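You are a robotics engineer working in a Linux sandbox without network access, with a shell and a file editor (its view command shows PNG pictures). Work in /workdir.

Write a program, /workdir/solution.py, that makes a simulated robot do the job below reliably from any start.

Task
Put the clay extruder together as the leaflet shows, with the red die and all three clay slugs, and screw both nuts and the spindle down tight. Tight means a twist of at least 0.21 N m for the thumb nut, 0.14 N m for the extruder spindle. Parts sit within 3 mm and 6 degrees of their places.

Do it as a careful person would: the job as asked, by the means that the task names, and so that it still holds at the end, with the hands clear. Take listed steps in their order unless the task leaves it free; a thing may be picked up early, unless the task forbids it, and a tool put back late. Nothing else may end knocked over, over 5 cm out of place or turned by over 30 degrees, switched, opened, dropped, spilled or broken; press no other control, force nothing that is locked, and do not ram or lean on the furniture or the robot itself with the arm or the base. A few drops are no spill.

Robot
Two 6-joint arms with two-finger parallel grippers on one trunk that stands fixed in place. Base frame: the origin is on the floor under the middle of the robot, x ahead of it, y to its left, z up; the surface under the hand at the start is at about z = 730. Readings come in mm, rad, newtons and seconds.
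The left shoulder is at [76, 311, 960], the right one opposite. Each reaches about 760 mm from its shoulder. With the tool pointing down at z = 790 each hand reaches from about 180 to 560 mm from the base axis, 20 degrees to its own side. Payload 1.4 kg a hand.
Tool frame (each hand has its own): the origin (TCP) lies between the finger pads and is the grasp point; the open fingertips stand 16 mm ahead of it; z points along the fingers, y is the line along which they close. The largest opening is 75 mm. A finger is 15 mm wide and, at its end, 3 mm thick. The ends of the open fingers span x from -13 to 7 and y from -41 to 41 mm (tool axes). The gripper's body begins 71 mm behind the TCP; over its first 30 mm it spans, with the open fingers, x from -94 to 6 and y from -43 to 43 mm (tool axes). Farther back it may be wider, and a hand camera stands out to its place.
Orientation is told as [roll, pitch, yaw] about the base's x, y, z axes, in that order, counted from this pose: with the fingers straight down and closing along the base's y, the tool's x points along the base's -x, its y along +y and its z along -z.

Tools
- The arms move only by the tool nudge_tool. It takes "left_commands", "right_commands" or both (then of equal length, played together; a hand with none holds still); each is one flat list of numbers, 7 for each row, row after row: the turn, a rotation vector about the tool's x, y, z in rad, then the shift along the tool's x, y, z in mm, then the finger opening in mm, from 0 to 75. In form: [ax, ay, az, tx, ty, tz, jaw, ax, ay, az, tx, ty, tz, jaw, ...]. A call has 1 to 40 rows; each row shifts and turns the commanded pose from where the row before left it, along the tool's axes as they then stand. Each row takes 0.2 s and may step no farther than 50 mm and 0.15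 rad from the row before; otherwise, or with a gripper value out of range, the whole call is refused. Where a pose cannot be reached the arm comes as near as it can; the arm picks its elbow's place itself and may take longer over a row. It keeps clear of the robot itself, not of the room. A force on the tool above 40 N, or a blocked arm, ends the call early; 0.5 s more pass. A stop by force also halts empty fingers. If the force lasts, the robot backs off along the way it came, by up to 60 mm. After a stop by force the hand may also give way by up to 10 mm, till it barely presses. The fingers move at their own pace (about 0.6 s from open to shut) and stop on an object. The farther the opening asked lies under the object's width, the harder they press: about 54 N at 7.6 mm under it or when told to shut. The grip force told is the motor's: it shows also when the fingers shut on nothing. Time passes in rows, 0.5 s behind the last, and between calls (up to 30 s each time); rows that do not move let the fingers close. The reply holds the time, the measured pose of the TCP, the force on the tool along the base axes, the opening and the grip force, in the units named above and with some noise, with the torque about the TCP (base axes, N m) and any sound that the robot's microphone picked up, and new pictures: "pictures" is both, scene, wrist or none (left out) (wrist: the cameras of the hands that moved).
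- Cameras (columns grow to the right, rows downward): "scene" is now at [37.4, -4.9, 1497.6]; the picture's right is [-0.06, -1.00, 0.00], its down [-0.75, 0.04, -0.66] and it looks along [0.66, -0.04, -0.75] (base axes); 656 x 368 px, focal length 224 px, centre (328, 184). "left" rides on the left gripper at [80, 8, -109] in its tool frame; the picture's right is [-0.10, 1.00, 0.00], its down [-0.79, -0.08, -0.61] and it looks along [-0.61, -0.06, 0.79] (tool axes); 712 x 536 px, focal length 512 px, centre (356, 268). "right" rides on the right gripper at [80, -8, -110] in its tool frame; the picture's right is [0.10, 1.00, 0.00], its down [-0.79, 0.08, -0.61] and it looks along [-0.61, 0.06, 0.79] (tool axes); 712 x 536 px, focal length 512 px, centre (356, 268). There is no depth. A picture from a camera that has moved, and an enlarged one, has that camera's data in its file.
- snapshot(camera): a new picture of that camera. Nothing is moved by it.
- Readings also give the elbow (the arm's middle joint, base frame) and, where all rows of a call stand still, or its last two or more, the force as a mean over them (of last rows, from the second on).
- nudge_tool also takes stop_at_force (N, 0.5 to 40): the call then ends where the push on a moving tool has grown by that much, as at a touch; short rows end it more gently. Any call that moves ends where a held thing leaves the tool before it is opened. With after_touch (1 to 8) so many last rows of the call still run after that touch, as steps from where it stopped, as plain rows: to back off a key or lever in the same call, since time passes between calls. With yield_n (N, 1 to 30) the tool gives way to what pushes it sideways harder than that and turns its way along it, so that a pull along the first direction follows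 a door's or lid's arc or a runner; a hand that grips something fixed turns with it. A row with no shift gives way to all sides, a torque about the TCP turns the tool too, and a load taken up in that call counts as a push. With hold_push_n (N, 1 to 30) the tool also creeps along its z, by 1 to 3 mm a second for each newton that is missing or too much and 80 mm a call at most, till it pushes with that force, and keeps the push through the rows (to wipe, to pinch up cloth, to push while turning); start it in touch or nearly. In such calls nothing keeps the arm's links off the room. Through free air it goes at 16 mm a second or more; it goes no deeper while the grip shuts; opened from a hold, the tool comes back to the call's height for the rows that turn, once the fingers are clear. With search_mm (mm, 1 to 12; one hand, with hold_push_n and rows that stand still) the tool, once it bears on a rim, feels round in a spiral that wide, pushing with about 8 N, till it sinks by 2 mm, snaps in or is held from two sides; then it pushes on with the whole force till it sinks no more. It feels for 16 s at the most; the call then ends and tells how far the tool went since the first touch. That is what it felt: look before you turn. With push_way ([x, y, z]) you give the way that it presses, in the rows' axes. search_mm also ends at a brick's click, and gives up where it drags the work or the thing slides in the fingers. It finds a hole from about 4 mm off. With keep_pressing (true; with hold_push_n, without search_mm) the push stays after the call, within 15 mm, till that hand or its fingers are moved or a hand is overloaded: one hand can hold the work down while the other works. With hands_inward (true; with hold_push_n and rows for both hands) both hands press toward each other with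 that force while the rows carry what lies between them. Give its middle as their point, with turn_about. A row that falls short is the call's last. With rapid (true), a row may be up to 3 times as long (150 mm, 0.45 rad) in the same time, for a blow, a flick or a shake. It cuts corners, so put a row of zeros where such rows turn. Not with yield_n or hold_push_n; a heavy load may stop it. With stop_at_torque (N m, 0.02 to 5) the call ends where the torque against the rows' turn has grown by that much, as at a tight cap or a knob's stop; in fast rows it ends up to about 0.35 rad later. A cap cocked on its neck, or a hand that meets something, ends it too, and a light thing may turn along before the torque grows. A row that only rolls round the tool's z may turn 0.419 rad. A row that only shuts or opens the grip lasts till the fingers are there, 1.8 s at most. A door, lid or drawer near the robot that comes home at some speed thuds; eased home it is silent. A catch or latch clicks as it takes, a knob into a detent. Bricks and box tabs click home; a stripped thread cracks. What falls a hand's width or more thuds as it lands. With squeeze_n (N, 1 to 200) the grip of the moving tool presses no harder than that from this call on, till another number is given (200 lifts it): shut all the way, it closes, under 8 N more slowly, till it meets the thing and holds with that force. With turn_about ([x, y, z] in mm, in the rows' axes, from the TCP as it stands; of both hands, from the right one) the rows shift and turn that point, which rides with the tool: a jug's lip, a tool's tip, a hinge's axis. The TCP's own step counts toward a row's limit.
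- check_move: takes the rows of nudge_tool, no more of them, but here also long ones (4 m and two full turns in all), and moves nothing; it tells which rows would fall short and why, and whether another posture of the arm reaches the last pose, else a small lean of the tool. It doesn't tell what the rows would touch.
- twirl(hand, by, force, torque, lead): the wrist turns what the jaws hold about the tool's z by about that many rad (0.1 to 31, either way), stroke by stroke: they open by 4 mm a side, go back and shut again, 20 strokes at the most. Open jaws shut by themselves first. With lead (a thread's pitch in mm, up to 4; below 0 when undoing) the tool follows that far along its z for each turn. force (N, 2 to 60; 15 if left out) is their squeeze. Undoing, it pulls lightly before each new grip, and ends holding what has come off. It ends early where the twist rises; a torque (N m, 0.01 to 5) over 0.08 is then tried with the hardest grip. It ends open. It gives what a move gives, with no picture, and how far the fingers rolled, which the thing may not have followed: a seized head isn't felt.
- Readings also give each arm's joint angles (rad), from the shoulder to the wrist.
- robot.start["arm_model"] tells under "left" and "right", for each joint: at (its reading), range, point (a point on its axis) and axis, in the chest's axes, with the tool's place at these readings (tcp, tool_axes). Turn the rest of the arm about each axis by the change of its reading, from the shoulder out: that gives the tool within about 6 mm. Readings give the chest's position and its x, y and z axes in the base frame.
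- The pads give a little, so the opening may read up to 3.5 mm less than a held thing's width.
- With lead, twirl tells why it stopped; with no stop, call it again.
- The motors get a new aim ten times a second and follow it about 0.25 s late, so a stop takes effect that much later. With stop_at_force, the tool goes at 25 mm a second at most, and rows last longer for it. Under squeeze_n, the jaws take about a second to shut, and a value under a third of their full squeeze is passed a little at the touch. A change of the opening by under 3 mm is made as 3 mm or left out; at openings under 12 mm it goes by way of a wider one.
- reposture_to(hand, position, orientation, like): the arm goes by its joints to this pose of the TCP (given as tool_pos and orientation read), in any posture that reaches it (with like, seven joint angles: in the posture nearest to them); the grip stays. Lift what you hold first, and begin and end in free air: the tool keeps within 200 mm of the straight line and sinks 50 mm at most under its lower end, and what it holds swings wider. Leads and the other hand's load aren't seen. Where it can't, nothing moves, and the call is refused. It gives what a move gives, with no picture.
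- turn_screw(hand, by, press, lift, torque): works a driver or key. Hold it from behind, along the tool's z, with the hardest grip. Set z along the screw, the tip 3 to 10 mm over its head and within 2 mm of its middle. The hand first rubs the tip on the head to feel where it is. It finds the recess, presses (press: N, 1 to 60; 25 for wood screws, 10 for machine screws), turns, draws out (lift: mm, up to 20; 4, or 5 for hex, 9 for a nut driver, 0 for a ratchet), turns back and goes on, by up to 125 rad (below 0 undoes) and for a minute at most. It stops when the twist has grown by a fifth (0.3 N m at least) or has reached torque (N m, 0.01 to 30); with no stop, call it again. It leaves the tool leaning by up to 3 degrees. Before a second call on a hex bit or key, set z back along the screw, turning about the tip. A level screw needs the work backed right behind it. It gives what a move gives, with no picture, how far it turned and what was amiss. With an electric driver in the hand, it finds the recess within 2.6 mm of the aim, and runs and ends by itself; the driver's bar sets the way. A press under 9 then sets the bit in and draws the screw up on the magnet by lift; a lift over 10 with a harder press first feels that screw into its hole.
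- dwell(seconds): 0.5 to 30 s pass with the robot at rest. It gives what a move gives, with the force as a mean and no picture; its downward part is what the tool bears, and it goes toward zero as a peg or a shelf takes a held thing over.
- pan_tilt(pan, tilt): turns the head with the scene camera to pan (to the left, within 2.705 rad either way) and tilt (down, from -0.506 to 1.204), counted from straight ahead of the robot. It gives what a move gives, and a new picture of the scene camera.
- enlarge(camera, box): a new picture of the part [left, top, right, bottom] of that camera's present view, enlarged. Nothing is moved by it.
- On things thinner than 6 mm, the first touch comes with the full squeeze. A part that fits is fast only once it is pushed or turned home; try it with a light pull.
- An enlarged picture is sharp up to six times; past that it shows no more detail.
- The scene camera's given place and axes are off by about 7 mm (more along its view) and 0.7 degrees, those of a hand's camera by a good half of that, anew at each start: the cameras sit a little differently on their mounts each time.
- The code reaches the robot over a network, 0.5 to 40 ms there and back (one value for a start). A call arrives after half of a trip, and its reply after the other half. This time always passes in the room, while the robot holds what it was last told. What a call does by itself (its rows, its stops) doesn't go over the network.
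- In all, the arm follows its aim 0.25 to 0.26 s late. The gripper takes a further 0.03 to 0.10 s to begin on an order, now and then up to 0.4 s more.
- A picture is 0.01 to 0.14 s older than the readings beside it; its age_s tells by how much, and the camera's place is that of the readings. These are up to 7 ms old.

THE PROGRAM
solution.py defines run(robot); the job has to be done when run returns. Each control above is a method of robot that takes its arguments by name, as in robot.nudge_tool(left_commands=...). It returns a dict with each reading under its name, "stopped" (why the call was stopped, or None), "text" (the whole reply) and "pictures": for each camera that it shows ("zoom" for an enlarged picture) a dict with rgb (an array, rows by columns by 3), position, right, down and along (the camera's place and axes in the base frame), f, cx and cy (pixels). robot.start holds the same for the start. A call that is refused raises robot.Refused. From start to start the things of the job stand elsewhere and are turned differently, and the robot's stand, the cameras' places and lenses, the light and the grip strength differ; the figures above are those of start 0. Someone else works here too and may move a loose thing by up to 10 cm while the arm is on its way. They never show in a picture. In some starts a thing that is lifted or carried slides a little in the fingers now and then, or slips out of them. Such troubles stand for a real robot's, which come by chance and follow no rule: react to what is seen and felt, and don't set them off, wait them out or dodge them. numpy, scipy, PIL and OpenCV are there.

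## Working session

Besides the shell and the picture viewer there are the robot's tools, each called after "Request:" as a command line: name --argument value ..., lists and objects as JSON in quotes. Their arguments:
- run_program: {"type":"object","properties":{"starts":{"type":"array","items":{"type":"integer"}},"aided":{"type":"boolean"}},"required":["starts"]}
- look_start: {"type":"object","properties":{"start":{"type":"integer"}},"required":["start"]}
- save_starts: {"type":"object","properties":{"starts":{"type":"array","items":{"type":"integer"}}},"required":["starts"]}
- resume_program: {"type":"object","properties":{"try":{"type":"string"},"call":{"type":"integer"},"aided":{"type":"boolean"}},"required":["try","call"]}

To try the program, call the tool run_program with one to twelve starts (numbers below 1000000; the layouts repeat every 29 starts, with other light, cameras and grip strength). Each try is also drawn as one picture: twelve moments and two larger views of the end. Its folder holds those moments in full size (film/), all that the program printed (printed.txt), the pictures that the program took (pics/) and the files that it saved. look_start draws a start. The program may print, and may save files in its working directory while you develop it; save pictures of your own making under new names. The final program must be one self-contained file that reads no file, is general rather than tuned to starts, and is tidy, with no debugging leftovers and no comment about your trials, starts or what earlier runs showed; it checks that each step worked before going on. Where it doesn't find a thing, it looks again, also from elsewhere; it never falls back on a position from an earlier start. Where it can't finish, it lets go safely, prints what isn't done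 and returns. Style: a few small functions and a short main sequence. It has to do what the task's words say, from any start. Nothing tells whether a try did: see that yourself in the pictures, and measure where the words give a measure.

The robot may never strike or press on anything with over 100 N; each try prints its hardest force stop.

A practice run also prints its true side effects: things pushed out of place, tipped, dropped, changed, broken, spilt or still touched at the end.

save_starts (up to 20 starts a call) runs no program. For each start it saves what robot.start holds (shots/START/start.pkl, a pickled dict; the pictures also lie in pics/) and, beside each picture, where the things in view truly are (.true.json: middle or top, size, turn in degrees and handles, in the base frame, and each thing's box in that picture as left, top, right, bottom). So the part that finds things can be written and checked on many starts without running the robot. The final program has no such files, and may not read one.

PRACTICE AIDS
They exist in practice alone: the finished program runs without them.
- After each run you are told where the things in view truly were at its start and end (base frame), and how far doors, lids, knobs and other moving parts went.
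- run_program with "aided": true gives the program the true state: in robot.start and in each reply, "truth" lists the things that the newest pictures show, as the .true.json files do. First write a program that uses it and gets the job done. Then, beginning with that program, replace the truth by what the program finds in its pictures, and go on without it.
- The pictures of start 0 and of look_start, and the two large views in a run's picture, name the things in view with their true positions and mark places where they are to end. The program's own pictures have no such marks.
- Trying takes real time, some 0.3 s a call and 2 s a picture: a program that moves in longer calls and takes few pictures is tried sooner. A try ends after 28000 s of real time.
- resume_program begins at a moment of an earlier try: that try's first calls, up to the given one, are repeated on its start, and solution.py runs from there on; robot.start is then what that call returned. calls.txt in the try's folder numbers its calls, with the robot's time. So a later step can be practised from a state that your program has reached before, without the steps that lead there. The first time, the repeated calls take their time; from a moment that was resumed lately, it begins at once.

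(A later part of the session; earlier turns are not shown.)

```bash
cd /workdir; cat dev/exp9.py; for r in 021 022 027; do echo == $r; tail -45 runs/${r}_start22/log.txt | cut -c1-200; done
```

```text
def arc_of(arm, kind, place, pitch, opening):
    yaw = np.arange(-180, 180, 5) * DEG + heading(place[:3, 3] - shoulder(arm.side)) - heading(place[:3, 0])
    q = arm.joints(place @ grip_poses(kind, pitch, yaw)); ok = joint_room(q) > 0.1
    ok[ok] = arm.clearance(q[ok], opening, enough=10) > 3
    i = np.flatnonzero(ok); runs = np.split(i, np.flatnonzero(np.diff(i) > 1) + 1); r = max(runs, key=len)
    return yaw[r[-1]], yaw[r[0]]

def local_error(arm, place, kind):
    """The shift from the true frame to this arm's frame at this posture."""
    w = arm.world; part = Thing(kind, place)
    v = anchored_view(arm, np.r_[part.points, near_points(mounted(w), place[:3, 3], 90)], [part])
    fix = arm.camera_at(arm.q) @ inv(v.pose)
    return gap(place, fix @ place)
def arc_tools(place, kind, pitch, yaws, fixes):
    known = sorted(fixes); e = np.array([np.interp(yaws, known, [fixes[k][i] for k in known]) for i in range(6)]).T
    return motion(e, place[:3, 3]) @ place @ grip_poses(kind, pitch, yaws)
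def sweep(arm, place, kind, pitch, a, b, fixes, rate=0.14, **opt):
    n = int(abs(b - a) / rate) + 1
    tools = arc_tools(place, kind, pitch, np.linspace(a, b, n + 1)[1:], fixes)
    ok = arm.drive(arm.joints(tools), **opt)
    log('   miss', gap(tools[-1], arm.tool) / [1, 1, 1, DEG, DEG, DEG])
    return ok
def yaw_now(arm, place, near):
    h = heading((inv(place) @ arm.tool)[:3, 1]) - np.pi / 2
    return near + (h - near + np.pi) % (2 * np.pi) - np.pi
def main(robot):
    w = restore(robot, '022_start22/state_nut_stop.pkl'); st = w.one('stand')
    arm = w.arms[1]; kind = 'nut'; c = np.array([470., -91, 925]); place = st.pose @ pose((56, 0, 174)); pitch = 40 * DEG; fixes = {0: np.array([.5, 0, 0, .006, -.006, 0])}
    a = 150 * DEG
    for torque, rate in ((0.15, .05), (0.2, .05), (0.25, .05), (0.3, .05), (0.35, .05), (0.4, .05), (0.5, .05), (0.6, .07), (0.8, .1), (1.2, .14)):
        arm.set_jaw(42)
        sweep(arm, place, kind, pitch, yaw_now(arm, place, a), a, fixes)
        arm.settle(arc_tools(place, kind, pitch, np.array([a]), fixes)[0], 1.0)
        arm.set_jaw(0, squeeze_n=200)
        ok = sweep(arm, place, kind, pitch, a, a - 70 * DEG, fixes, rate, touching=True, stop_at_torque=torque)
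        arm.view(c[None], 60); log('  T', torque, ok, round((a - yaw_now(arm, place, a)) / DEG, 1), arm.reading('wrist_torque'), arm.reading('wrist_force'), true_of(w, kind, c), true_of(w, 'stand', c))
== 021
#296 nudge_tool {'right_commands': 1} t=371.6 [466.2, -89.1, 939.3] F[-0.2, -1.0, -1.3] M[-0.06, 0.01, -0.02] o=38.0 g=0.0 None  [2.0s]
#297 enlarge {'camera': 'right', 'box': [240, 71, 510, 341]} t=None None FNone MNone o=None g=None None 1.98 times; it has an f, cx and cy of its own [0.9s]
  truth open ([464.0, -93.0, 932.0], 28.0, 0)
   miss [-4.33 -2.34 -1.37 -0.54  0.56 -0.56]
#298 nudge_tool {'right_commands': 22} t=376.6 [465.7, -99.9, 939.5] F[1.8, 0.9, 0.7] M[0.04, 0.05, -0.01] o=38.0 g=0.0 None  [9.3s]
   miss [-2.25  0.89 -0.48  0.01  0.69 -0.09]
#299 nudge_tool {'right_commands': 1} t=377.9 [462.8, -100.5, 939.7] F[-3.1, -1.4, -0.8] M[-0.03, 0.09, -0.03] o=29.0 g=27.7 None  [4.4s]
   miss [-5.13  0.29 -0.44 -0.05  1.57  0.06]
#300 nudge_tool {'right_commands': 11} t=380.6 [462.5, -93.7, 936.7] F[-2.2, -3.4, 7.5] M[0.14, 0.22, 0.07] o=29.0 g=26.9 None  [11.2s]
   miss [-1.33 -0.78 -1.15  0.33  0.39  0.08]
#301 nudge_tool {'right_commands': 11} t=383.4 [467.9, -92.7, 938.5] F[-5.4, -4.4, -0.4] M[0.24, -0.37, 0.01] o=29.0 g=28.0 None  [10.7s]
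   miss [-2.59 -5.97 -1.57 -1.74  0.69 -0.2 ]
#302 nudge_tool {'right_commands': 1} t=384.2 [470.7, -90.0, 938.4] F[-1.0, -1.2, 1.7] M[0.05, 0.04, -0.05] o=38.2 g=0.5 None  [3.2s]
#303 enlarge {'camera': 'right', 'box': [228, 63, 505, 340]} t=None None FNone MNone o=None g=None None 1.93 times; it has an f, cx and cy of its own [1.2s]
  truth open ([465.0, -93.0, 932.0], -120.0, 0)
   miss [ 0.18 -3.27 -1.66 -1.4  -0.31 -0.1 ]
#304 nudge_tool {'right_commands': 22} t=389.2 [466.3, -95.8, 938.4] F[-3.6, 0.5, -1.5] M[-0.02, -0.04, 0.03] o=38.1 g=0.8 None  [14.8s]
   miss [-1.71  4.94 -0.96  1.51  0.48 -0.07]
#305 nudge_tool {'right_commands': 1} t=390.5 [462.8, -97.0, 938.5] F[-1.2, 1.2, 2.0] M[-0.05, 0.01, -0.02] o=29.1 g=27.4 None  [5.3s]
   miss [-5.17  3.71 -1.04  1.39  1.64 -0.22]
#306 nudge_tool {'right_commands': 11} t=393.2 [467.1, -92.1, 934.7] F[-4.5, -1.7, 7.2] M[0.13, 0.15, 0.08] o=29.1 g=28.1 None  [11.3s]
   miss [ 3.24  0.85 -2.42 -0.08 -1.23  0.7 ]
#307 nudge_tool {'right_commands': 11} t=395.9 [470.4, -95.3, 937.5] F[-5.3, -4.1, -0.1] M[0.19, -0.09, 0.07] o=29.1 g=28.1 None  [11.3s]
   miss [-0.08 -8.59 -1.98 -2.25  0.13 -0.17]
#308 nudge_tool {'right_commands': 1} t=396.8 [473.4, -92.9, 938.0] F[-2.6, -2.3, -0.2] M[0.0, 0.0, -0.01] o=38.3 g=0.6 None  [3.0s]
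#309 enlarge {'camera': 'right', 'box': [226, 54, 510, 338]} t=None None FNone MNone o=None g=None None 1.89 times; it has an f, cx and cy of its own [0.9s]
  truth open ([465.0, -93.0, 931.0], 111.0, 0)
   miss [ 2.9  -6.19 -1.47 -1.65 -0.66 -0.05]
#310 nudge_tool {'right_commands': 22} t=401.8 [466.2, -94.8, 939.1] F[-3.9, -1.8, -1.5] M[0.05, -0.04, -0.04] o=38.2 g=0.4 None  [14.9s]
   miss [-1.81  5.92  0.27  1.52  0.57 -0.51]
#311 nudge_tool {'right_commands': 1} t=403.3 [462.7, -95.9, 938.8] F[0.3, -0.6, 3.9] M[-0.07, 0.14, 0.02] o=29.1 g=27.7 None  [6.3s]
   miss [-5.28  4.8  -0.19  1.36  1.46 -0.54]
#312 nudge_tool {'right_commands': 11} t=406.1 [468.1, -92.3, 935.3] F[-3.3, -2.8, 7.0] M[0.04, 0.07, 0.02] o=29.1 g=27.1 None  [13.1s]
   miss [ 4.24  0.63 -1.3   0.41 -1.17  0.7 ]
#313 nudge_tool {'right_commands': 11} t=408.8 [470.9, -95.6, 938.2] F[-2.6, -5.7, 0.3] M[0.14, -0.1, 0.03] o=29.0 g=26.9 None  [12.9s]
   miss [ 0.37 -8.87 -0.76 -2.68 -0.42 -0.39]
#314 nudge_tool {'right_commands': 1} t=409.7 [472.5, -92.1, 937.2] F[-0.6, -0.5, 0.3] M[-0.01, -0.02, 0.01] o=38.1 g=0.1 None  [3.0s]
#315 enlarge {'camera': 'right', 'box': [227, 57, 509, 340]} t=None None FNone MNone o=None g=None None 1.89 times; it has an f, cx and cy of its own [1.0s]
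  truth open ([465.0, -92.0, 931.0], -25.0, 0)
   miss [ 1.98 -5.39 -1.77 -1.8  -0.93 -0.12]
#316 nudge_tool {'right_commands': 22} t=414.6 [466.4, -95.5, 937.6] F[-2.6, 0.4, -2.0] M[-0.01, 0.01, -0.03] o=38.1 g=0.8 None  [15.0s]
   miss [-1.59  5.17 -0.71  1.75  0.75 -0.7 ]
#317 nudge_tool {'right_commands': 1} t=415.8 [462.9, -96.7, 937.7] F[-2.6, -0.8, 1.2] M[-0.04, -0.09, 0.03] o=29.0 g=27.3 None  [4.2s]
   miss [-5.06  3.97 -0.81  1.57  1.86 -0.6 ]
CHECKPOINT nut_5 317
== 022
#353 nudge_tool {'right_commands': 1} t=479.4 [468.8, -103.0, 937.9] F[1.0, -0.3, 0.0] M[0.02, -0.09, -0.02] o=29.1 g=27.4 None  [5.2s]
   shut [-0.2   0.01 -0.01]
#354 nudge_tool {'right_commands': 19, 'stop_at_torque': 0.2} t=483.7 [469.7, -88.5, 937.5] F[-0.9, -1.0, -0.5] M[-0.13, 0.1, 0.02] o=29.0 g=26.8 None  [28.1s]
   miss [-0.16  0.27  0.92 -0.12 -0.08  0.6 ]
#355 nudge_tool {'right_commands': 1} t=484.6 [469.8, -88.2, 937.6] F[-0.7, -1.9, -0.3] M[0.01, 0.0, 0.01] o=42.0 g=0.0 None  [2.8s]
#356 nudge_tool {'right_commands': 19} t=488.9 [468.6, -102.0, 938.3] F[1.0, 0.1, 0.2] M[-0.04, -0.01, -0.02] o=42.0 g=0.0 None  [7.8s]
   miss [ 0.17  0.89  1.3   0.01 -0.57 -0.17]
#357 enlarge {'camera': 'right', 'box': [157, 0, 565, 399]} t=None None FNone MNone o=None g=None None 1.34 times; it has an f, cx and cy of its own [1.3s]
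  truth ([470.0, -91.0, 927.0], 73.0, 0) ([470.0, -35.0, 834.0], -90.0, 0) 927.423611111111
#358 nudge_tool {'right_commands': 1} t=489.6 [469.2, -103.6, 936.6] F[-3.2, -0.8, -0.3] M[0.0, -0.02, 0.02] o=42.0 g=0.1 None  [1.4s]
#359 nudge_tool {'right_commands': 1} t=491.2 [468.9, -103.3, 936.6] F[-0.3, 0.0, -0.7] M[0.0, -0.09, 0.03] o=29.1 g=27.1 None  [5.6s]
   shut [-0.31  0.29  0.02]
#360 nudge_tool {'right_commands': 19, 'stop_at_torque': 0.2} t=495.5 [470.3, -88.9, 936.4] F[-3.9, -2.8, -0.6] M[0.11, -0.15, 0.03] o=29.1 g=26.6 None  [27.6s]
   miss [ 0.46 -0.13  0.32  0.17  0.48  0.28]
#361 nudge_tool {'right_commands': 1} t=496.4 [469.2, -89.4, 934.9] F[-0.4, -0.5, -0.4] M[-0.01, -0.02, -0.03] o=42.1 g=0.0 None  [3.0s]
#362 nudge_tool {'right_commands': 19} t=500.9 [468.5, -103.6, 936.6] F[-2.5, 0.2, -0.6] M[0.05, 0.04, 0.0] o=42.1 g=0.1 None  [8.0s]
   miss [ 0.12 -0.7  -0.03 -0.05  0.35  0.25]
#363 enlarge {'camera': 'right', 'box': [155, 0, 561, 403]} t=None None FNone MNone o=None g=None None 1.33 times; it has an f, cx and cy of its own [1.2s]
  truth ([470.0, -91.0, 927.0], -73.0, 0) ([470.0, -35.0, 834.0], -90.0, 0) 926.9166666666665
#364 nudge_tool {'right_commands': 1} t=502.2 [468.6, -103.1, 936.7] F[0.5, 0.3, 0.6] M[-0.02, 0.05, -0.03] o=29.0 g=26.5 None  [5.9s]
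   shut [0.09 0.5  0.13]
#365 nudge_tool {'right_commands': 19, 'stop_at_torque': 0.2} t=506.5 [470.3, -89.2, 936.6] F[-2.3, -2.1, 0.4] M[0.01, -0.14, 0.01] o=29.0 g=26.5 None  [29.4s]
   miss [ 0.45 -0.43  1.03  0.19  0.27  0.25]
#366 nudge_tool {'right_commands': 1} t=507.4 [469.7, -89.3, 935.1] F[0.2, 0.3, 0.2] M[-0.04, 0.0, 0.02] o=42.0 g=0.1 None  [2.8s]
#367 nudge_tool {'right_commands': 19} t=511.8 [468.6, -103.2, 935.6] F[-2.6, 0.0, -0.5] M[0.0, 0.01, 0.03] o=42.0 g=0.1 None  [7.1s]
   miss [ 0.21 -0.32 -0.48  0.03  0.09  0.09]
#368 enlarge {'camera': 'right', 'box': [155, 0, 562, 405]} t=None None FNone MNone o=None g=None None 1.32 times; it has an f, cx and cy of its own [1.3s]
  truth ([470.0, -91.0, 926.0], 142.0, 0) ([470.0, -35.0, 834.0], -90.0, 0) 926.4097222222221
#369 nudge_tool {'right_commands': 1} t=513.1 [468.7, -102.6, 936.3] F[1.7, 0.4, 3.7] M[-0.03, 0.0, 0.0] o=29.1 g=26.4 None  [5.2s]
   shut [0.1  0.62 0.67]
#370 nudge_tool {'right_commands': 19, 'stop_at_torque': 0.2} t=517.5 [469.9, -88.8, 936.0] F[-0.1, -2.0, 1.6] M[-0.05, 0.23, 0.02] o=29.1 g=26.7 None  [25.3s]
   miss [ 0.08 -0.06  0.95  0.07  0.13  0.8 ]
#371 nudge_tool {'right_commands': 1} t=518.4 [470.5, -89.6, 936.5] F[-1.1, 0.3, -0.2] M[0.01, 0.0, 0.03] o=42.1 g=0.0 None  [3.0s]
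#372 nudge_tool {'right_commands': 19} t=522.7 [468.5, -104.2, 935.6] F[-1.9, -0.7, -1.0] M[-0.01, -0.01, -0.02] o=42.1 g=0.1 None  [6.3s]
   miss [ 0.13 -1.33 -0.02  0.18  0.49  0.2 ]
#373 enlarge {'camera': 'right', 'box': [155, 0, 559, 403]} t=None None FNone MNone o=None g=None None 1.33 times; it has an f, cx and cy of its own [1.1s]
  truth ([470.0, -91.0, 926.0], -3.0, 0) ([470.0, -35.0, 834.0], -90.0, 0) 925.9027777777776
#374 nudge_tool {'right_commands': 1} t=523.4 [468.8, -102.6, 935.1] F[-0.8, -0.5, -0.8] M[-0.01, -0.05, -0.02] o=42.1 g=0.1 None  [1.3s]
#375 nudge_tool {'right_commands': 1} t=524.7 [468.2, -102.0, 935.8] F[2.0, 0.5, 0.1] M[-0.02, 0.18, -0.01] o=28.9 g=26.9 None  [4.7s]
   shut [-0.61  0.61  0.69]
#376 nudge_tool {'right_commands': 19, 'stop_at_torque': 0.2} t=528.1 [465.3, -92.8, 933.8] F[-0.4, 0.2, 2.0] M[0.13, -0.07, -0.1] o=28.9 g=26.6 stopped in row 13 (right hand): the torque grew by the 
   miss [-0.86 -5.11  1.15 -0.41 -0.02 51.37]
#377 enlarge {'camera': 'right', 'box': [156, 0, 563, 406]} t=None None FNone MNone o=None g=None None 1.32 times; it has an f, cx and cy of its own [1.2s]
  truth ([470.0, -91.0, 925.0], -96.0, 0) ([470.0, -35.0, 834.0], -90.0, 0) 95.63642774191847
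CHECKPOINT nut_stop 377
== 027
#808 nudge_tool {'right_commands': 18} t=1140.8 [470.8, -49.2, 998.0] F[-2.8, 0.5, -0.9] M[-0.04, -0.01, 0.0] o=58.1 g=0.2 None  [7.2s]
#809 enlarge {'camera': 'right', 'box': [246, 0, 675, 308]} t=None None FNone MNone o=None g=None None 1.66 times; it has an f, cx and cy of its own [1.4s]
  anchor right 0.8 [ 1.71  0.51  0.69 -0.    0.06 -0.04] [1.46 0.42 0.35]
  part 0.75 [-0.42 -0.12  0.19 -0.24 -0.24 14.05] [470.   -35.   950.67] ([471.0, -35.0, 951.0], 117.0, 0) ([471.0, -34.0, 834.0], -90.0, 0)
  errors [ 1.53  0.41  0.85  0.37  1.06  0.32  1.01 -0.09 -0.29]
#810 nudge_tool {'right_commands': 1} t=1141.9 [472.6, -47.1, 997.6] F[-1.7, -0.4, -0.3] M[-0.02, 0.0, 0.0] o=58.1 g=0.1 None  [1.7s]
#811 nudge_tool {'right_commands': 1, 'squeeze_n': 22} t=1143.2 [471.1, -46.9, 997.7] F[-3.7, -1.3, 0.2] M[0.04, -0.26, 0.05] o=45.1 g=22.4 None  [5.0s]
#812 nudge_tool {'right_commands': 18, 'stop_at_torque': 0.2} t=1147.3 [470.9, -33.2, 997.7] F[-2.8, -3.2, 0.2] M[0.12, -0.21, 0.01] o=45.0 g=21.4 None  [23.5s]
#813 nudge_tool {'right_commands': 1} t=1148.0 [471.3, -31.0, 997.3] F[-0.6, -0.3, 0.2] M[0.02, -0.01, 0.0] o=58.0 g=0.0 None  [2.2s]
  STROKE 14 True 136.0
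#814 nudge_tool {'right_commands': 18} t=1152.1 [471.7, -47.4, 997.0] F[-3.1, -0.2, -0.6] M[-0.03, -0.01, -0.02] o=58.0 g=0.1 None  [6.5s]
#815 enlarge {'camera': 'right', 'box': [249, 0, 691, 311]} t=None None FNone MNone o=None g=None None 1.61 times; it has an f, cx and cy of its own [1.2s]
  anchor right 0.81 [ 1.72  0.32  0.85  0.03  0.02 -0.04] [1.44 0.42 0.35]
  part 0.76 [-0.24  0.21 -0.24  0.57 -0.05  0.09] [470. -35. 950.] ([471.0, -35.0, 950.0], -21.0, 0) ([471.0, -34.0, 834.0], -90.0, 0)
  errors [ 1.62  0.38  0.85  0.46  1.03  0.31  1.09 -0.12 -0.29]
#816 nudge_tool {'right_commands': 1} t=1153.2 [472.1, -47.1, 997.9] F[1.3, 0.3, 1.0] M[-0.01, -0.02, 0.03] o=58.0 g=0.1 None  [1.8s]
#817 nudge_tool {'right_commands': 1, 'squeeze_n': 22} t=1154.5 [471.4, -48.0, 995.9] F[-3.8, -0.2, 0.1] M[0.13, -0.07, -0.04] o=44.8 g=22.5 None  [5.2s]
#818 nudge_tool {'right_commands': 18, 'stop_at_torque': 0.2} t=1158.4 [468.2, -35.1, 994.8] F[0.3, 2.2, 2.3] M[-0.03, 0.08, -0.26] o=44.8 g=22.5 stopped in row 16 (right hand): the torque grew by the
#819 nudge_tool {'right_commands': 1} t=1159.3 [467.9, -35.2, 993.9] F[-1.4, -1.1, -0.9] M[-0.01, -0.01, -0.02] o=57.8 g=0.0 None  [2.9s]
  STROKE 15 False 112.0
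#820 nudge_tool {'right_commands': 16} t=1163.0 [470.1, -47.4, 995.9] F[-2.5, 0.2, -0.4] M[-0.04, 0.02, 0.02] o=57.8 g=0.1 None  [6.9s]
#821 enlarge {'camera': 'right', 'box': [243, 0, 681, 312]} t=None None FNone MNone o=None g=None None 1.63 times; it has an f, cx and cy of its own [1.2s]
  anchor right 0.79 [ 1.85  0.18  0.66  0.02  0.05 -0.06] [1.49 0.42 0.35]
  part 0.78 [-0.56  0.64 -0.06  0.82  0.14  5.49] [470.   -35.   949.26] ([471.0, -35.0, 949.0], -135.0, 0) ([471.0, -34.0, 834.0], -90.0, 0)
  errors [ 1.72  0.29  0.75  0.56  0.94  0.22  1.19 -0.21 -0.39]
#822 nudge_tool {'right_commands': 1} t=1164.1 [471.9, -48.1, 995.9] F[-1.7, 0.3, -0.6] M[-0.03, 0.0, 0.02] o=57.8 g=0.1 None  [1.9s]
#823 nudge_tool {'right_commands': 1, 'squeeze_n': 200} t=1165.5 [471.3, -47.9, 996.0] F[1.5, -0.4, 1.7] M[-0.05, -0.01, 0.03] o=44.4 g=57.1 None  [6.3s]
#824 nudge_tool {'right_commands': 35, 'stop_at_torque': 0.3} t=1166.7 [470.4, -46.6, 994.8] F[-2.2, -0.4, -0.8] M[0.19, -0.19, -0.19] o=44.4 g=56.1 stopped in row 3 (right hand): the torque grew by t
#825 nudge_tool {'right_commands': 1} t=1167.6 [470.9, -46.9, 995.0] F[-1.9, 0.3, -0.2] M[-0.03, -0.05, 0.02] o=58.4 g=0.1 None  [2.9s]
  STROKE 16 False 4.000000000000005
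#826 nudge_tool {'right_commands': 1} t=1168.4 [471.0, -48.7, 996.8] F[1.2, 0.0, -0.1] M[-0.01, -0.01, 0.01] o=58.4 g=0.1 None  [1.5s]
#827 enlarge {'camera': 'right', 'box': [247, 0, 672, 307]} t=None None FNone MNone o=None g=None None 1.68 times; it has an f, cx and cy of its own [1.2s]
  anchor right 0.83 [ 1.64  0.23  0.91  0.03  0.07 -0.05] [1.44 0.41 0.34]
  part 0.77 [-0.48  0.05  0.23 -0.17 -0.04 -0.18] [470.  -35.  949.2] ([471.0, -35.0, 949.0], -139.0, 0) ([471.0, -34.0, 834.0], -90.0, 0)
  errors [ 1.65  0.27  0.83  0.49  0.92  0.29  1.12 -0.23 -0.31]
#828 nudge_tool {'right_commands': 1} t=1169.5 [471.8, -48.2, 995.0] F[1.3, -0.6, 0.1] M[-0.02, 0.02, 0.0] o=58.4 g=0.0 None  [1.9s]
#829 nudge_tool {'right_commands': 1, 'squeeze_n': 200} t=1170.9 [471.4, -47.7, 995.4] F[-1.7, -0.6, -0.1] M[0.12, -0.3, -0.23] o=44.5 g=56.6 None  [6.6s]
#830 nudge_tool {'right_commands': 35, 'stop_at_torque': 0.3} t=1171.8 [470.6, -46.2, 994.7] F[-4.6, -0.1, -0.5] M[0.26, -0.22, -0.23] o=44.4 g=55.8 stopped in row 3 (right hand): the torque grew by t
#831 nudge_tool {'right_commands': 1} t=1172.7 [470.8, -46.4, 995.8] F[-1.2, 0.7, -0.8] M[0.0, 0.02, 0.05] o=58.4 g=0.0 None  [3.0s]
  STROKE 17 False 0.0
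#832 nudge_tool {'right_commands': 3} t=1173.8 [470.0, -46.2, 995.1] F[2.1, 0.3, -0.4] M[0.0, 0.04, 0.06] o=58.4 g=0.1 None  [2.5s]
#833 nudge_tool {'right_commands': 10} t=1176.3 [460.8, -93.7, 1020.6] F[-0.4, -0.3, -0.5] M[-0.03, -0.01, 0.01] o=58.4 g=0.1 None  [4.5s]
CHECKPOINT spindle_done 833
#834 snapshot {'camera': 'right'} t=None None FNone MNone o=None g=None None taken [1.6s]
  truth ([471.0, -35.0, 949.0], -137.0, 0) ([472.0, -34.0, 886.0], -72.0, 0) [470.   -35.   949.32]
```

```bash
cd /workdir; for r in 023 024 025; do echo == $r; grep -h "^  T " runs/${r}_start22/log.txt | cut -c1-220; cat runs/${r}_start22/printed.txt | tail -3; done; grep -n "stop_at_torque" runs/024_start22/log.txt runs/023_start22/log.txt | cut -c1-330 | tail -12
```

```text
== 023
  T 0 1.49 95.1 [ 0.13 -0.01  0.08] [-1.7 -1.5 -0.6] ([470.0, -91.0, 925.0], -97.0, 0) ([470.0, -35.0, 834.0], -90.0, 0)
  T 1 1.47 93.1 [0.12 0.01 0.16] [-0.9 -2.6  2.3] ([470.0, -91.0, 925.0], -99.0, 0) ([470.0, -35.0, 834.0], -90.0, 0)
  T 2 1.71 91.4 [-0.03  0.07  0.15] [-0.2 -0.8  0.9] ([470.0, -91.0, 925.0], -100.0, 0) ([470.0, -35.0, 834.0], -90.0, 0)
  T 3 2.11 89.7 [-0.12  0.03  0.15] [-0.2 -0.8 -0.3] ([470.0, -91.0, 925.0], -102.0, 0) ([470.0, -35.0, 834.0], -90.0, 0)
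  T 4 2.33 88.0 [-0.19  0.04  0.13] [-1.2 -1.3 -0.3] ([470.0, -91.0, 925.0], -103.0, 0) ([470.0, -35.0, 834.0], -90.0, 0)
  T 5 2.32 86.0 [-0.15  0.05  0.23] [-0.4 -1.6  0.5] ([470.0, -91.0, 925.0], -105.0, 0) ([470.0, -35.0, 834.0], -90.0, 0)
  T 6 2.3 83.9 [-0.16  0.09  0.2 ] [-0.5 -1.2 -0.2] ([470.0, -91.0, 925.0], -107.0, 0) ([470.0, -35.0, 834.0], -90.0, 0)
  T 7 2.67 82.3 [-0.18  0.1   0.2 ] [ 0.7 -0.5 -0.7] ([470.0, -91.0, 925.0], -108.0, 0) ([470.0, -35.0, 834.0], -90.0, 0)
  T 8 2.66 80.3 [-0.23  0.11  0.21] [-0.5 -0.2  0.3] ([470.0, -91.0, 925.0], -109.0, 0) ([470.0, -35.0, 834.0], -90.0, 0)
  T 9 2.51 78.1 [-0.23  0.19  0.23] [ 1.5 -0.6  0.2] ([470.0, -91.0, 925.0], -110.0, 0) ([470.0, -35.0, 834.0], -90.0, 0)
  T 10 2.46 76.1 [-0.15  0.08  0.3 ] [ 0.7 -0.7  0.3] ([470.0, -91.0, 925.0], -111.0, 0) ([470.0, -35.0, 834.0], -90.0, 0)
  T 11 2.02 73.7 [-0.06  0.06  0.25] [-0.6 -1.8 -0.5] ([470.0, -91.0, 925.0], -111.0, 0) ([470.0, -35.0, 834.0], -90.0, 0)
  T 12 2.58 72.2 [-0.24  0.15  0.24] [ 0.3 -0.6  0.1] ([470.0, -91.0, 925.0], -113.0, 0) ([470.0, -35.0, 834.0], -90.0, 0)
  T 13 2.69 70.3 [-0.14  0.17  0.26] [ 0.6 -1.2 -0.1] ([470.0, -91.0, 925.0], -114.0, 0) ([470.0, -35.0, 834.0], -90.0, 0)
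  T 14 2.79 68.4 [-0.22  0.25  0.32] [-0.2 -0.3  0.2] ([470.0, -91.0, 925.0], -116.0, 0) ([470.0, -35.0, 834.0], -90.0, 0)
  T 15 2.73 66.4 [-0.12  0.17  0.3 ] [-0.7 -1.5  1.3] ([470.0, -91.0, 925.0], -117.0, 0) ([470.0, -35.0, 834.0], -90.0, 0)
  T 16 2.72 64.4 [-0.1   0.18  0.27] [-0.2 -0.3 -0.6] ([470.0, -91.0, 925.0], -118.0, 0) ([470.0, -35.0, 834.0], -90.0, 0)
  T 17 2.42 62.1 [-0.16  0.16  0.22] [-0.2 -0.7  0.4] ([470.0, -91.0, 925.0], -118.0, 0) ([470.0, -35.0, 834.0], -90.0, 0)
  T 18 2.08 59.7 [-0.06  0.13  0.17] [-0.9 -1.4 -1.4] ([470.0, -91.0, 925.0], -118.0, 0) ([470.0, -35.0, 834.0], -90.0, 0)
  T 19 2.01 57.6 [-0.11  0.16  0.19] [-0.3 -2.2  0.2] ([470.0, -91.0, 925.0], -118.0, 0) ([470.0, -35.0, 834.0], -90.0, 0)
  T 20 2.18 55.8 [-0.16  0.2   0.11] [-0.3 -0.2  0.2] ([470.0, -91.0, 925.0], -118.0, 0) ([470.0, -35.0, 834.0], -90.0, 0)
  T 21 1.94 53.6 [ 0.29 -0.05  0.37] [-0.6 -1.9  0.6] ([470.0, -91.0, 925.0], -118.0, 0) ([470.0, -35.0, 834.0], -90.0, 0)
== 024
  T 0.15 False 0.1 [ 0.04 -0.15 -0.06] [ 0.  -0.9  0.8] ([470.0, -91.0, 925.0], -97.0, 0) ([470.0, -35.0, 834.0], -90.0, 0)
  T 0.2 False 0.8 [ 0.07 -0.05 -0.09] [-1.4  0.4  0.1] ([470.0, -91.0, 925.0], -98.0, 0) ([470.0, -35.0, 834.0], -90.0, 0)
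  T 0.25 False 1.5 [ 0.09 -0.04 -0.05] [-1.4  0.  -0.3] ([470.0, -91.0, 925.0], -100.0, 0) ([470.0, -35.0, 834.0], -90.0, 0)
  T 0.3 False 3.7 [ 0.   -0.15 -0.09] [-0.8  0.9  0.8] ([470.0, -91.0, 925.0], -104.0, 0) ([470.0, -35.0, 834.0], -90.0, 0)
  T 0.35 False 1.0 [ 0.25  0.16 -0.14] [-0.7 -0.1 -1.3] ([470.0, -91.0, 925.0], -105.0, 0) ([470.0, -35.0, 834.0], -90.0, 0)
  T 0.4 False 3.3 [ 0.19  0.18 -0.1 ] [ 0.  -0.9 -0.2] ([470.0, -91.0, 925.0], -110.0, 0) ([470.0, -35.0, 834.0], -90.0, 0)
  T 0.5 False 2.1 [ 0.09  0.01 -0.06] [-0.6  0.1  0.7] ([470.0, -91.0, 925.0], -112.0, 0) ([470.0, -35.0, 834.0], -90.0, 0)
  T 0.6 False 6.0 [ 0.01 -0.13 -0.09] [-2.1  0.4 -0.4] ([470.0, -91.0, 925.0], -116.0, 0) ([470.0, -35.0, 834.0], -90.0, 0)
  T 0.8 True 67.2 [ 0.08 -0.02  0.65] [-1.  -2.8 -0.1] ([470.0, -91.0, 925.0], -121.0, 0) ([470.0, -35.0, 834.0], -90.0, 0)
  T 1.2 True 67.6 [-0.27  0.24  0.26] [3.4 2.  0.6] ([470.0, -91.0, 925.0], -123.0, 0) ([470.0, -35.0, 834.0], -90.0, 0)
== 025
    raise Trouble("the stand isn't where it was")
<run_path>.Trouble: the stand isn't where it was

runs/024_start22/log.txt:5:#381 nudge_tool {'right_commands': 25, 'stop_at_torque': 0.15} t=532.8 [465.6, -99.0, 934.4] F[0.0, -0.9, 0.8] M[0.04, -0.15, -0.06] o=28.8 g=57.1 stopped in row 2 (right hand): the torque grew by the amount asked; the commanded pose is now the measured one stopped in row 2 (right hand): the torque gre
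runs/024_start22/log.txt:13:#386 nudge_tool {'right_commands': 25, 'stop_at_torque': 0.2} t=536.2 [465.2, -98.6, 934.5] F[-1.4, 0.4, 0.1] M[0.07, -0.05, -0.09] o=28.8 g=57.0 stopped in row 2 (right hand): the torque grew by the amount asked; the commanded pose is now the measured one stopped in row 2 (right hand): the torque gre
runs/024_start22/log.txt:22:#392 nudge_tool {'right_commands': 25, 'stop_at_torque': 0.25} t=540.9 [465.2, -98.4, 934.0] F[-1.4, 0.0, -0.3] M[0.09, -0.04, -0.05] o=28.9 g=56.8 stopped in row 3 (right hand): the torque grew by the amount asked; the commanded pose is now the measured one stopped in row 3 (right hand): the torque g
runs/024_start22/log.txt:30:#397 nudge_tool {'right_commands': 25, 'stop_at_torque': 0.3} t=545.1 [465.2, -97.4, 934.3] F[-0.8, 0.9, 0.8] M[0.0, -0.15, -0.09] o=28.9 g=57.0 stopped in row 3 (right hand): the torque grew by the amount asked; the commanded pose is now the measured one stopped in row 3 (right hand): the torque grew
runs/024_start22/log.txt:39:#403 nudge_tool {'right_commands': 25, 'stop_at_torque': 0.35} t=549.2 [465.5, -98.7, 933.5] F[-0.7, -0.1, -1.3] M[0.25, 0.16, -0.14] o=28.9 g=56.9 stopped in row 3 (right hand): the torque grew by the amount asked; the commanded pose is now the measured one stopped in row 3 (right hand): the torque g
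runs/024_start22/log.txt:47:#408 nudge_tool {'right_commands': 25, 'stop_at_torque': 0.4} t=553.5 [465.1, -97.7, 934.3] F[0.0, -0.9, -0.2] M[0.19, 0.18, -0.1] o=28.8 g=57.1 stopped in row 3 (right hand): the torque grew by the amount asked; the commanded pose is now the measured one stopped in row 3 (right hand): the torque grew
runs/024_start22/log.txt:56:#414 nudge_tool {'right_commands': 25, 'stop_at_torque': 0.5} t=557.8 [465.1, -98.4, 933.8] F[-0.6, 0.1, 0.7] M[0.09, 0.01, -0.06] o=28.7 g=57.1 stopped in row 3 (right hand): the torque grew by the amount asked; the commanded pose is now the measured one stopped in row 3 (right hand): the torque grew
runs/024_start22/log.txt:67:#422 nudge_tool {'right_commands': 18, 'stop_at_torque': 0.6} t=563.6 [464.4, -98.4, 932.8] F[-2.1, 0.4, -0.4] M[0.01, -0.13, -0.09] o=28.7 g=56.1 stopped in row 3 (right hand): the torque grew by the amount asked; the commanded pose is now the measured one stopped in row 3 (right hand): the torque gr
runs/024_start22/log.txt:75:#427 nudge_tool {'right_commands': 13, 'stop_at_torque': 0.8} t=571.1 [466.1, -90.4, 934.9] F[-1.0, -2.8, -0.1] M[0.08, -0.02, 0.65] o=28.8 g=56.4 None  [22.5s]
runs/024_start22/log.txt:84:#433 nudge_tool {'right_commands': 9, 'stop_at_torque': 1.2} t=579.6 [468.5, -90.7, 934.8] F[3.4, 2.0, 0.6] M[-0.27, 0.24, 0.26] o=28.7 g=57.0 None  [17.2s]
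```

```bash
cd /workdir; grep -v enlarge runs/023_start22/log.txt | cut -c1-210 | head -60; tail -22 runs/023_start22/solution.py
```

```text
#378 nudge_tool {'right_commands': 1} t=528.9 [464.7, -91.4, 933.5] F[-2.6, -3.1, 0.6] M[0.24, -0.08, 0.28] o=29.0 g=26.8 None  [3.5s]
#379 dwell {'seconds': 0.5} t=529.9 [464.7, -91.4, 933.7] F[-1.7, -1.5, -0.6] M[0.13, -0.01, 0.08] o=29.0 g=26.8 None  [3.4s]
  T 0 1.49 95.1 [ 0.13 -0.01  0.08] [-1.7 -1.5 -0.6] ([470.0, -91.0, 925.0], -97.0, 0) ([470.0, -35.0, 834.0], -90.0, 0)
#381 nudge_tool {'right_commands': 1} t=530.6 [464.8, -91.1, 933.5] F[-2.8, -2.2, 0.7] M[0.15, -0.08, 0.17] o=29.0 g=26.3 None  [3.4s]
#382 dwell {'seconds': 0.5} t=531.6 [464.8, -91.0, 933.5] F[-0.9, -2.6, 2.3] M[0.12, 0.01, 0.16] o=29.0 g=26.1 None  [4.0s]
  T 1 1.47 93.1 [0.12 0.01 0.16] [-0.9 -2.6  2.3] ([470.0, -91.0, 925.0], -99.0, 0) ([470.0, -35.0, 834.0], -90.0, 0)
#384 nudge_tool {'right_commands': 1} t=532.4 [464.8, -90.9, 933.8] F[0.5, -0.8, 2.5] M[0.05, 0.09, 0.18] o=29.0 g=26.9 None  [3.8s]
#385 dwell {'seconds': 0.5} t=533.4 [464.8, -91.0, 933.7] F[-0.2, -0.8, 0.9] M[-0.03, 0.07, 0.15] o=29.0 g=27.3 None  [5.0s]
  T 2 1.71 91.4 [-0.03  0.07  0.15] [-0.2 -0.8  0.9] ([470.0, -91.0, 925.0], -100.0, 0) ([470.0, -35.0, 834.0], -90.0, 0)
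#387 nudge_tool {'right_commands': 1} t=534.1 [465.1, -91.2, 933.7] F[-0.8, -1.0, 0.5] M[-0.12, 0.02, 0.19] o=29.0 g=26.7 None  [4.2s]
#388 dwell {'seconds': 0.5} t=535.1 [465.1, -91.2, 933.8] F[-0.2, -0.8, -0.3] M[-0.12, 0.03, 0.15] o=29.0 g=26.8 None  [5.3s]
  T 3 2.11 89.7 [-0.12  0.03  0.15] [-0.2 -0.8 -0.3] ([470.0, -91.0, 925.0], -102.0, 0) ([470.0, -35.0, 834.0], -90.0, 0)
#390 nudge_tool {'right_commands': 1} t=535.8 [465.1, -91.0, 933.7] F[-0.1, -1.3, 0.2] M[-0.13, 0.1, 0.2] o=29.0 g=26.9 None  [3.9s]
#391 dwell {'seconds': 0.5} t=536.8 [465.1, -91.0, 933.7] F[-1.2, -1.3, -0.3] M[-0.19, 0.04, 0.13] o=29.0 g=26.8 None  [5.5s]
  T 4 2.33 88.0 [-0.19  0.04  0.13] [-1.2 -1.3 -0.3] ([470.0, -91.0, 925.0], -103.0, 0) ([470.0, -35.0, 834.0], -90.0, 0)
#393 nudge_tool {'right_commands': 1} t=537.6 [465.1, -90.4, 934.1] F[1.0, -0.8, -0.5] M[-0.11, -0.06, 0.38] o=29.0 g=26.9 None  [4.4s]
#394 dwell {'seconds': 0.5} t=538.6 [465.2, -90.5, 933.9] F[-0.4, -1.6, 0.5] M[-0.15, 0.05, 0.23] o=29.0 g=26.8 None  [5.5s]
  T 5 2.32 86.0 [-0.15  0.05  0.23] [-0.4 -1.6  0.5] ([470.0, -91.0, 925.0], -105.0, 0) ([470.0, -35.0, 834.0], -90.0, 0)
#396 nudge_tool {'right_commands': 1} t=539.3 [465.6, -90.3, 934.0] F[-0.6, -1.6, 0.0] M[-0.1, 0.1, 0.27] o=29.0 g=27.1 None  [4.0s]
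#397 dwell {'seconds': 0.5} t=540.3 [465.6, -90.3, 934.1] F[-0.5, -1.2, -0.2] M[-0.16, 0.09, 0.2] o=29.0 g=26.9 None  [5.2s]
  T 6 2.3 83.9 [-0.16  0.09  0.2 ] [-0.5 -1.2 -0.2] ([470.0, -91.0, 925.0], -107.0, 0) ([470.0, -35.0, 834.0], -90.0, 0)
#399 nudge_tool {'right_commands': 1} t=541.0 [465.6, -90.1, 934.3] F[0.5, -1.3, 0.2] M[-0.1, 0.07, 0.3] o=29.0 g=27.2 None  [4.1s]
#400 dwell {'seconds': 0.5} t=542.0 [465.6, -90.1, 934.3] F[0.7, -0.5, -0.7] M[-0.18, 0.1, 0.2] o=29.0 g=26.9 None  [5.9s]
  T 7 2.67 82.3 [-0.18  0.1   0.2 ] [ 0.7 -0.5 -0.7] ([470.0, -91.0, 925.0], -108.0, 0) ([470.0, -35.0, 834.0], -90.0, 0)
#402 nudge_tool {'right_commands': 1} t=542.8 [465.9, -90.3, 934.1] F[-1.8, -1.6, -1.1] M[-0.06, 0.08, 0.35] o=29.0 g=27.2 None  [4.4s]
#403 dwell {'seconds': 0.5} t=543.8 [465.9, -90.4, 934.1] F[-0.5, -0.2, 0.3] M[-0.23, 0.11, 0.21] o=29.0 g=27.4 None  [5.9s]
  T 8 2.66 80.3 [-0.23  0.11  0.21] [-0.5 -0.2  0.3] ([470.0, -91.0, 925.0], -109.0, 0) ([470.0, -35.0, 834.0], -90.0, 0)
#405 nudge_tool {'right_commands': 1} t=544.5 [465.9, -89.6, 934.3] F[0.9, -1.5, 0.2] M[-0.1, 0.14, 0.29] o=29.0 g=27.4 None  [4.3s]
#406 dwell {'seconds': 0.5} t=545.5 [465.9, -89.6, 934.4] F[1.5, -0.6, 0.2] M[-0.23, 0.19, 0.23] o=29.0 g=27.6 None  [5.8s]
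  T 9 2.51 78.1 [-0.23  0.19  0.23] [ 1.5 -0.6  0.2] ([470.0, -91.0, 925.0], -110.0, 0) ([470.0, -35.0, 834.0], -90.0, 0)
#408 nudge_tool {'right_commands': 1} t=546.2 [466.0, -89.4, 934.5] F[0.7, -1.8, 1.2] M[-0.19, 0.1, 0.24] o=29.1 g=27.5 None  [4.4s]
#409 dwell {'seconds': 0.5} t=547.2 [466.0, -89.4, 934.5] F[0.7, -0.7, 0.3] M[-0.15, 0.08, 0.3] o=29.1 g=27.8 None  [6.2s]
  T 10 2.46 76.1 [-0.15  0.08  0.3 ] [ 0.7 -0.7  0.3] ([470.0, -91.0, 925.0], -111.0, 0) ([470.0, -35.0, 834.0], -90.0, 0)
#411 nudge_tool {'right_commands': 1} t=548.0 [466.2, -89.5, 934.8] F[3.2, 1.6, 2.3] M[-0.06, 0.09, 0.49] o=29.1 g=27.6 None  [4.3s]
#412 nudge_tool {'right_commands': 1, 'squeeze_n': 200} t=548.7 [466.0, -89.1, 934.3] F[-1.2, -1.6, 0.0] M[0.03, 0.06, 0.32] o=28.9 g=55.2 None  [4.3s]
#413 dwell {'seconds': 0.5} t=549.7 [466.1, -89.1, 934.4] F[-0.6, -1.8, -0.5] M[-0.06, 0.06, 0.25] o=28.9 g=55.0 None  [5.8s]
  T 11 2.02 73.7 [-0.06  0.06  0.25] [-0.6 -1.8 -0.5] ([470.0, -91.0, 925.0], -111.0, 0) ([470.0, -35.0, 834.0], -90.0, 0)
#415 nudge_tool {'right_commands': 1} t=550.4 [466.1, -89.0, 934.3] F[0.3, -0.8, 0.2] M[-0.16, 0.22, 0.29] o=28.9 g=55.5 None  [3.9s]
#416 dwell {'seconds': 0.5} t=551.4 [466.1, -89.0, 934.3] F[0.3, -0.6, 0.1] M[-0.24, 0.15, 0.24] o=28.9 g=55.2 None  [5.9s]
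  T 12 2.58 72.2 [-0.24  0.15  0.24] [ 0.3 -0.6  0.1] ([470.0, -91.0, 925.0], -113.0, 0) ([470.0, -35.0, 834.0], -90.0, 0)
#418 nudge_tool {'right_commands': 1} t=552.2 [466.2, -88.9, 934.3] F[0.2, -3.8, 0.1] M[0.03, 0.19, 0.42] o=28.9 g=55.6 None  [4.3s]
#419 dwell {'seconds': 0.5} t=553.2 [466.2, -88.9, 934.3] F[0.6, -1.2, -0.1] M[-0.14, 0.17, 0.26] o=28.9 g=55.6 None  [5.5s]
  T 13 2.69 70.3 [-0.14  0.17  0.26] [ 0.6 -1.2 -0.1] ([470.0, -91.0, 925.0], -114.0, 0) ([470.0, -35.0, 834.0], -90.0, 0)
#421 nudge_tool {'right_commands': 1} t=553.9 [466.4, -88.8, 934.5] F[1.5, -0.2, 1.1] M[-0.16, 0.24, 0.37] o=28.9 g=55.5 None  [4.4s]
#422 dwell {'seconds': 0.5} t=554.9 [466.4, -88.8, 934.5] F[-0.2, -0.3, 0.2] M[-0.22, 0.25, 0.32] o=28.9 g=55.1 None  [5.2s]
  T 14 2.79 68.4 [-0.22  0.25  0.32] [-0.2 -0.3  0.2] ([470.0, -91.0, 925.0], -116.0, 0) ([470.0, -35.0, 834.0], -90.0, 0)
#424 nudge_tool {'right_commands': 1} t=555.6 [467.1, -89.0, 934.8] F[0.6, -2.5, -0.4] M[-0.08, 0.06, 0.51] o=28.9 g=55.8 None  [4.2s]
#425 dwell {'seconds': 0.5} t=556.6 [467.0, -88.9, 934.7] F[-0.7, -1.5, 1.3] M[-0.12, 0.17, 0.3] o=28.9 g=56.1 None  [5.6s]
  T 15 2.73 66.4 [-0.12  0.17  0.3 ] [-0.7 -1.5  1.3] ([470.0, -91.0, 925.0], -117.0, 0) ([470.0, -35.0, 834.0], -90.0, 0)
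#427 nudge_tool {'right_commands': 1} t=557.4 [466.8, -88.3, 934.9] F[0.6, -1.8, 0.9] M[0.1, 0.06, 0.45] o=29.0 g=55.7 None  [3.9s]
#428 dwell {'seconds': 0.5} t=558.4 [466.8, -88.3, 934.9] F[-0.2, -0.3, -0.6] M[-0.1, 0.18, 0.27] o=29.0 g=56.0 None  [5.3s]
  T 16 2.72 64.4 [-0.1   0.18  0.27] [-0.2 -0.3 -0.6] ([470.0, -91.0, 925.0], -118.0, 0) ([470.0, -35.0, 834.0], -90.0, 0)
#430 nudge_tool {'right_commands': 1} t=559.1 [467.0, -88.3, 934.8] F[-0.8, -2.4, -0.6] M[0.12, 0.02, 0.41] o=28.9 g=55.7 None  [4.5s]
#431 dwell {'seconds': 0.5} t=560.1 [467.0, -88.4, 934.8] F[-0.2, -0.7, 0.4] M[-0.16, 0.16, 0.22] o=28.9 g=55.5 None  [5.7s]
  T 17 2.42 62.1 [-0.16  0.16  0.22] [-0.2 -0.7  0.4] ([470.0, -91.0, 925.0], -118.0, 0) ([470.0, -35.0, 834.0], -90.0, 0)
#433 nudge_tool {'right_commands': 1} t=560.9 [466.8, -87.9, 934.8] F[-0.9, -4.5, -0.2] M[0.27, -0.06, 0.54] o=29.0 g=55.1 None  [4.0s]
#434 dwell {'seconds': 0.5} t=561.9 [466.8, -88.0, 935.0] F[-0.9, -1.4, -1.4] M[-0.06, 0.13, 0.17] o=28.9 g=56.2 None  [5.6s]
  T 18 2.08 59.7 [-0.06  0.13  0.17] [-0.9 -1.4 -1.4] ([470.0, -91.0, 925.0], -118.0, 0) ([470.0, -35.0, 834.0], -90.0, 0)
#436 nudge_tool {'right_commands': 1} t=562.6 [467.0, -87.9, 934.9] F[-0.4, -1.4, -0.2] M[-0.18, 0.11, 0.19] o=28.9 g=56.1 None  [4.1s]
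#437 dwell {'seconds': 0.5} t=563.6 [467.0, -87.9, 935.0] F[-0.3, -2.2, 0.2] M[-0.11, 0.16, 0.19] o=28.9 g=55.5 None  [5.6s]
    fix = arm.camera_at(arm.q) @ inv(v.pose)
    return gap(place, fix @ place)
def arc_tools(place, kind, pitch, yaws, fixes):
    known = sorted(fixes); e = np.array([np.interp(yaws, known, [fixes[k][i] for k in known]) for i in range(6)]).T
    return motion(e, place[:3, 3]) @ place @ grip_poses(kind, pitch, yaws)
def sweep(arm, place, kind, pitch, a, b, fixes, rate=0.14, **opt):
    n = int(abs(b - a) / rate) + 1
    tools = arc_tools(place, kind, pitch, np.linspace(a, b, n + 1)[1:], fixes)
    ok = arm.drive(arm.joints(tools), **opt)
    log('   miss', gap(tools[-1], arm.tool) / [1, 1, 1, DEG, DEG, DEG])
    return ok
def yaw_now(arm, place, near):
    h = heading((inv(place) @ arm.tool)[:3, 1]) - np.pi / 2
    return near + (h - near + np.pi) % (2 * np.pi) - np.pi
def main(robot):
    w = restore(robot, '022_start22/state_nut_stop.pkl'); st = w.one('stand')
    arm = w.arms[1]; kind = 'nut'; c = np.array([470., -91, 925])
    for k in range(22):
        arm.drive(arm.joints(motion(np.r_[0, 0, 0, 0, 0, -2 * DEG], c) @ arm.aimed)[None], touching=True)
        if k == 11: arm.set_jaw(0, squeeze_n=200)
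        r = w.call('dwell', seconds=0.5)
        arm.view(c[None], 60); log('  T', k, round(gap(arm.aimed, arm.tool)[5] / DEG, 2), round(heading(arm.tool[:3, 1]) / DEG, 1), arm.reading('wrist_torque'), arm.reading('wrist_force'), true_of(w, kind, c), true_of(w, 'stand', c))
```

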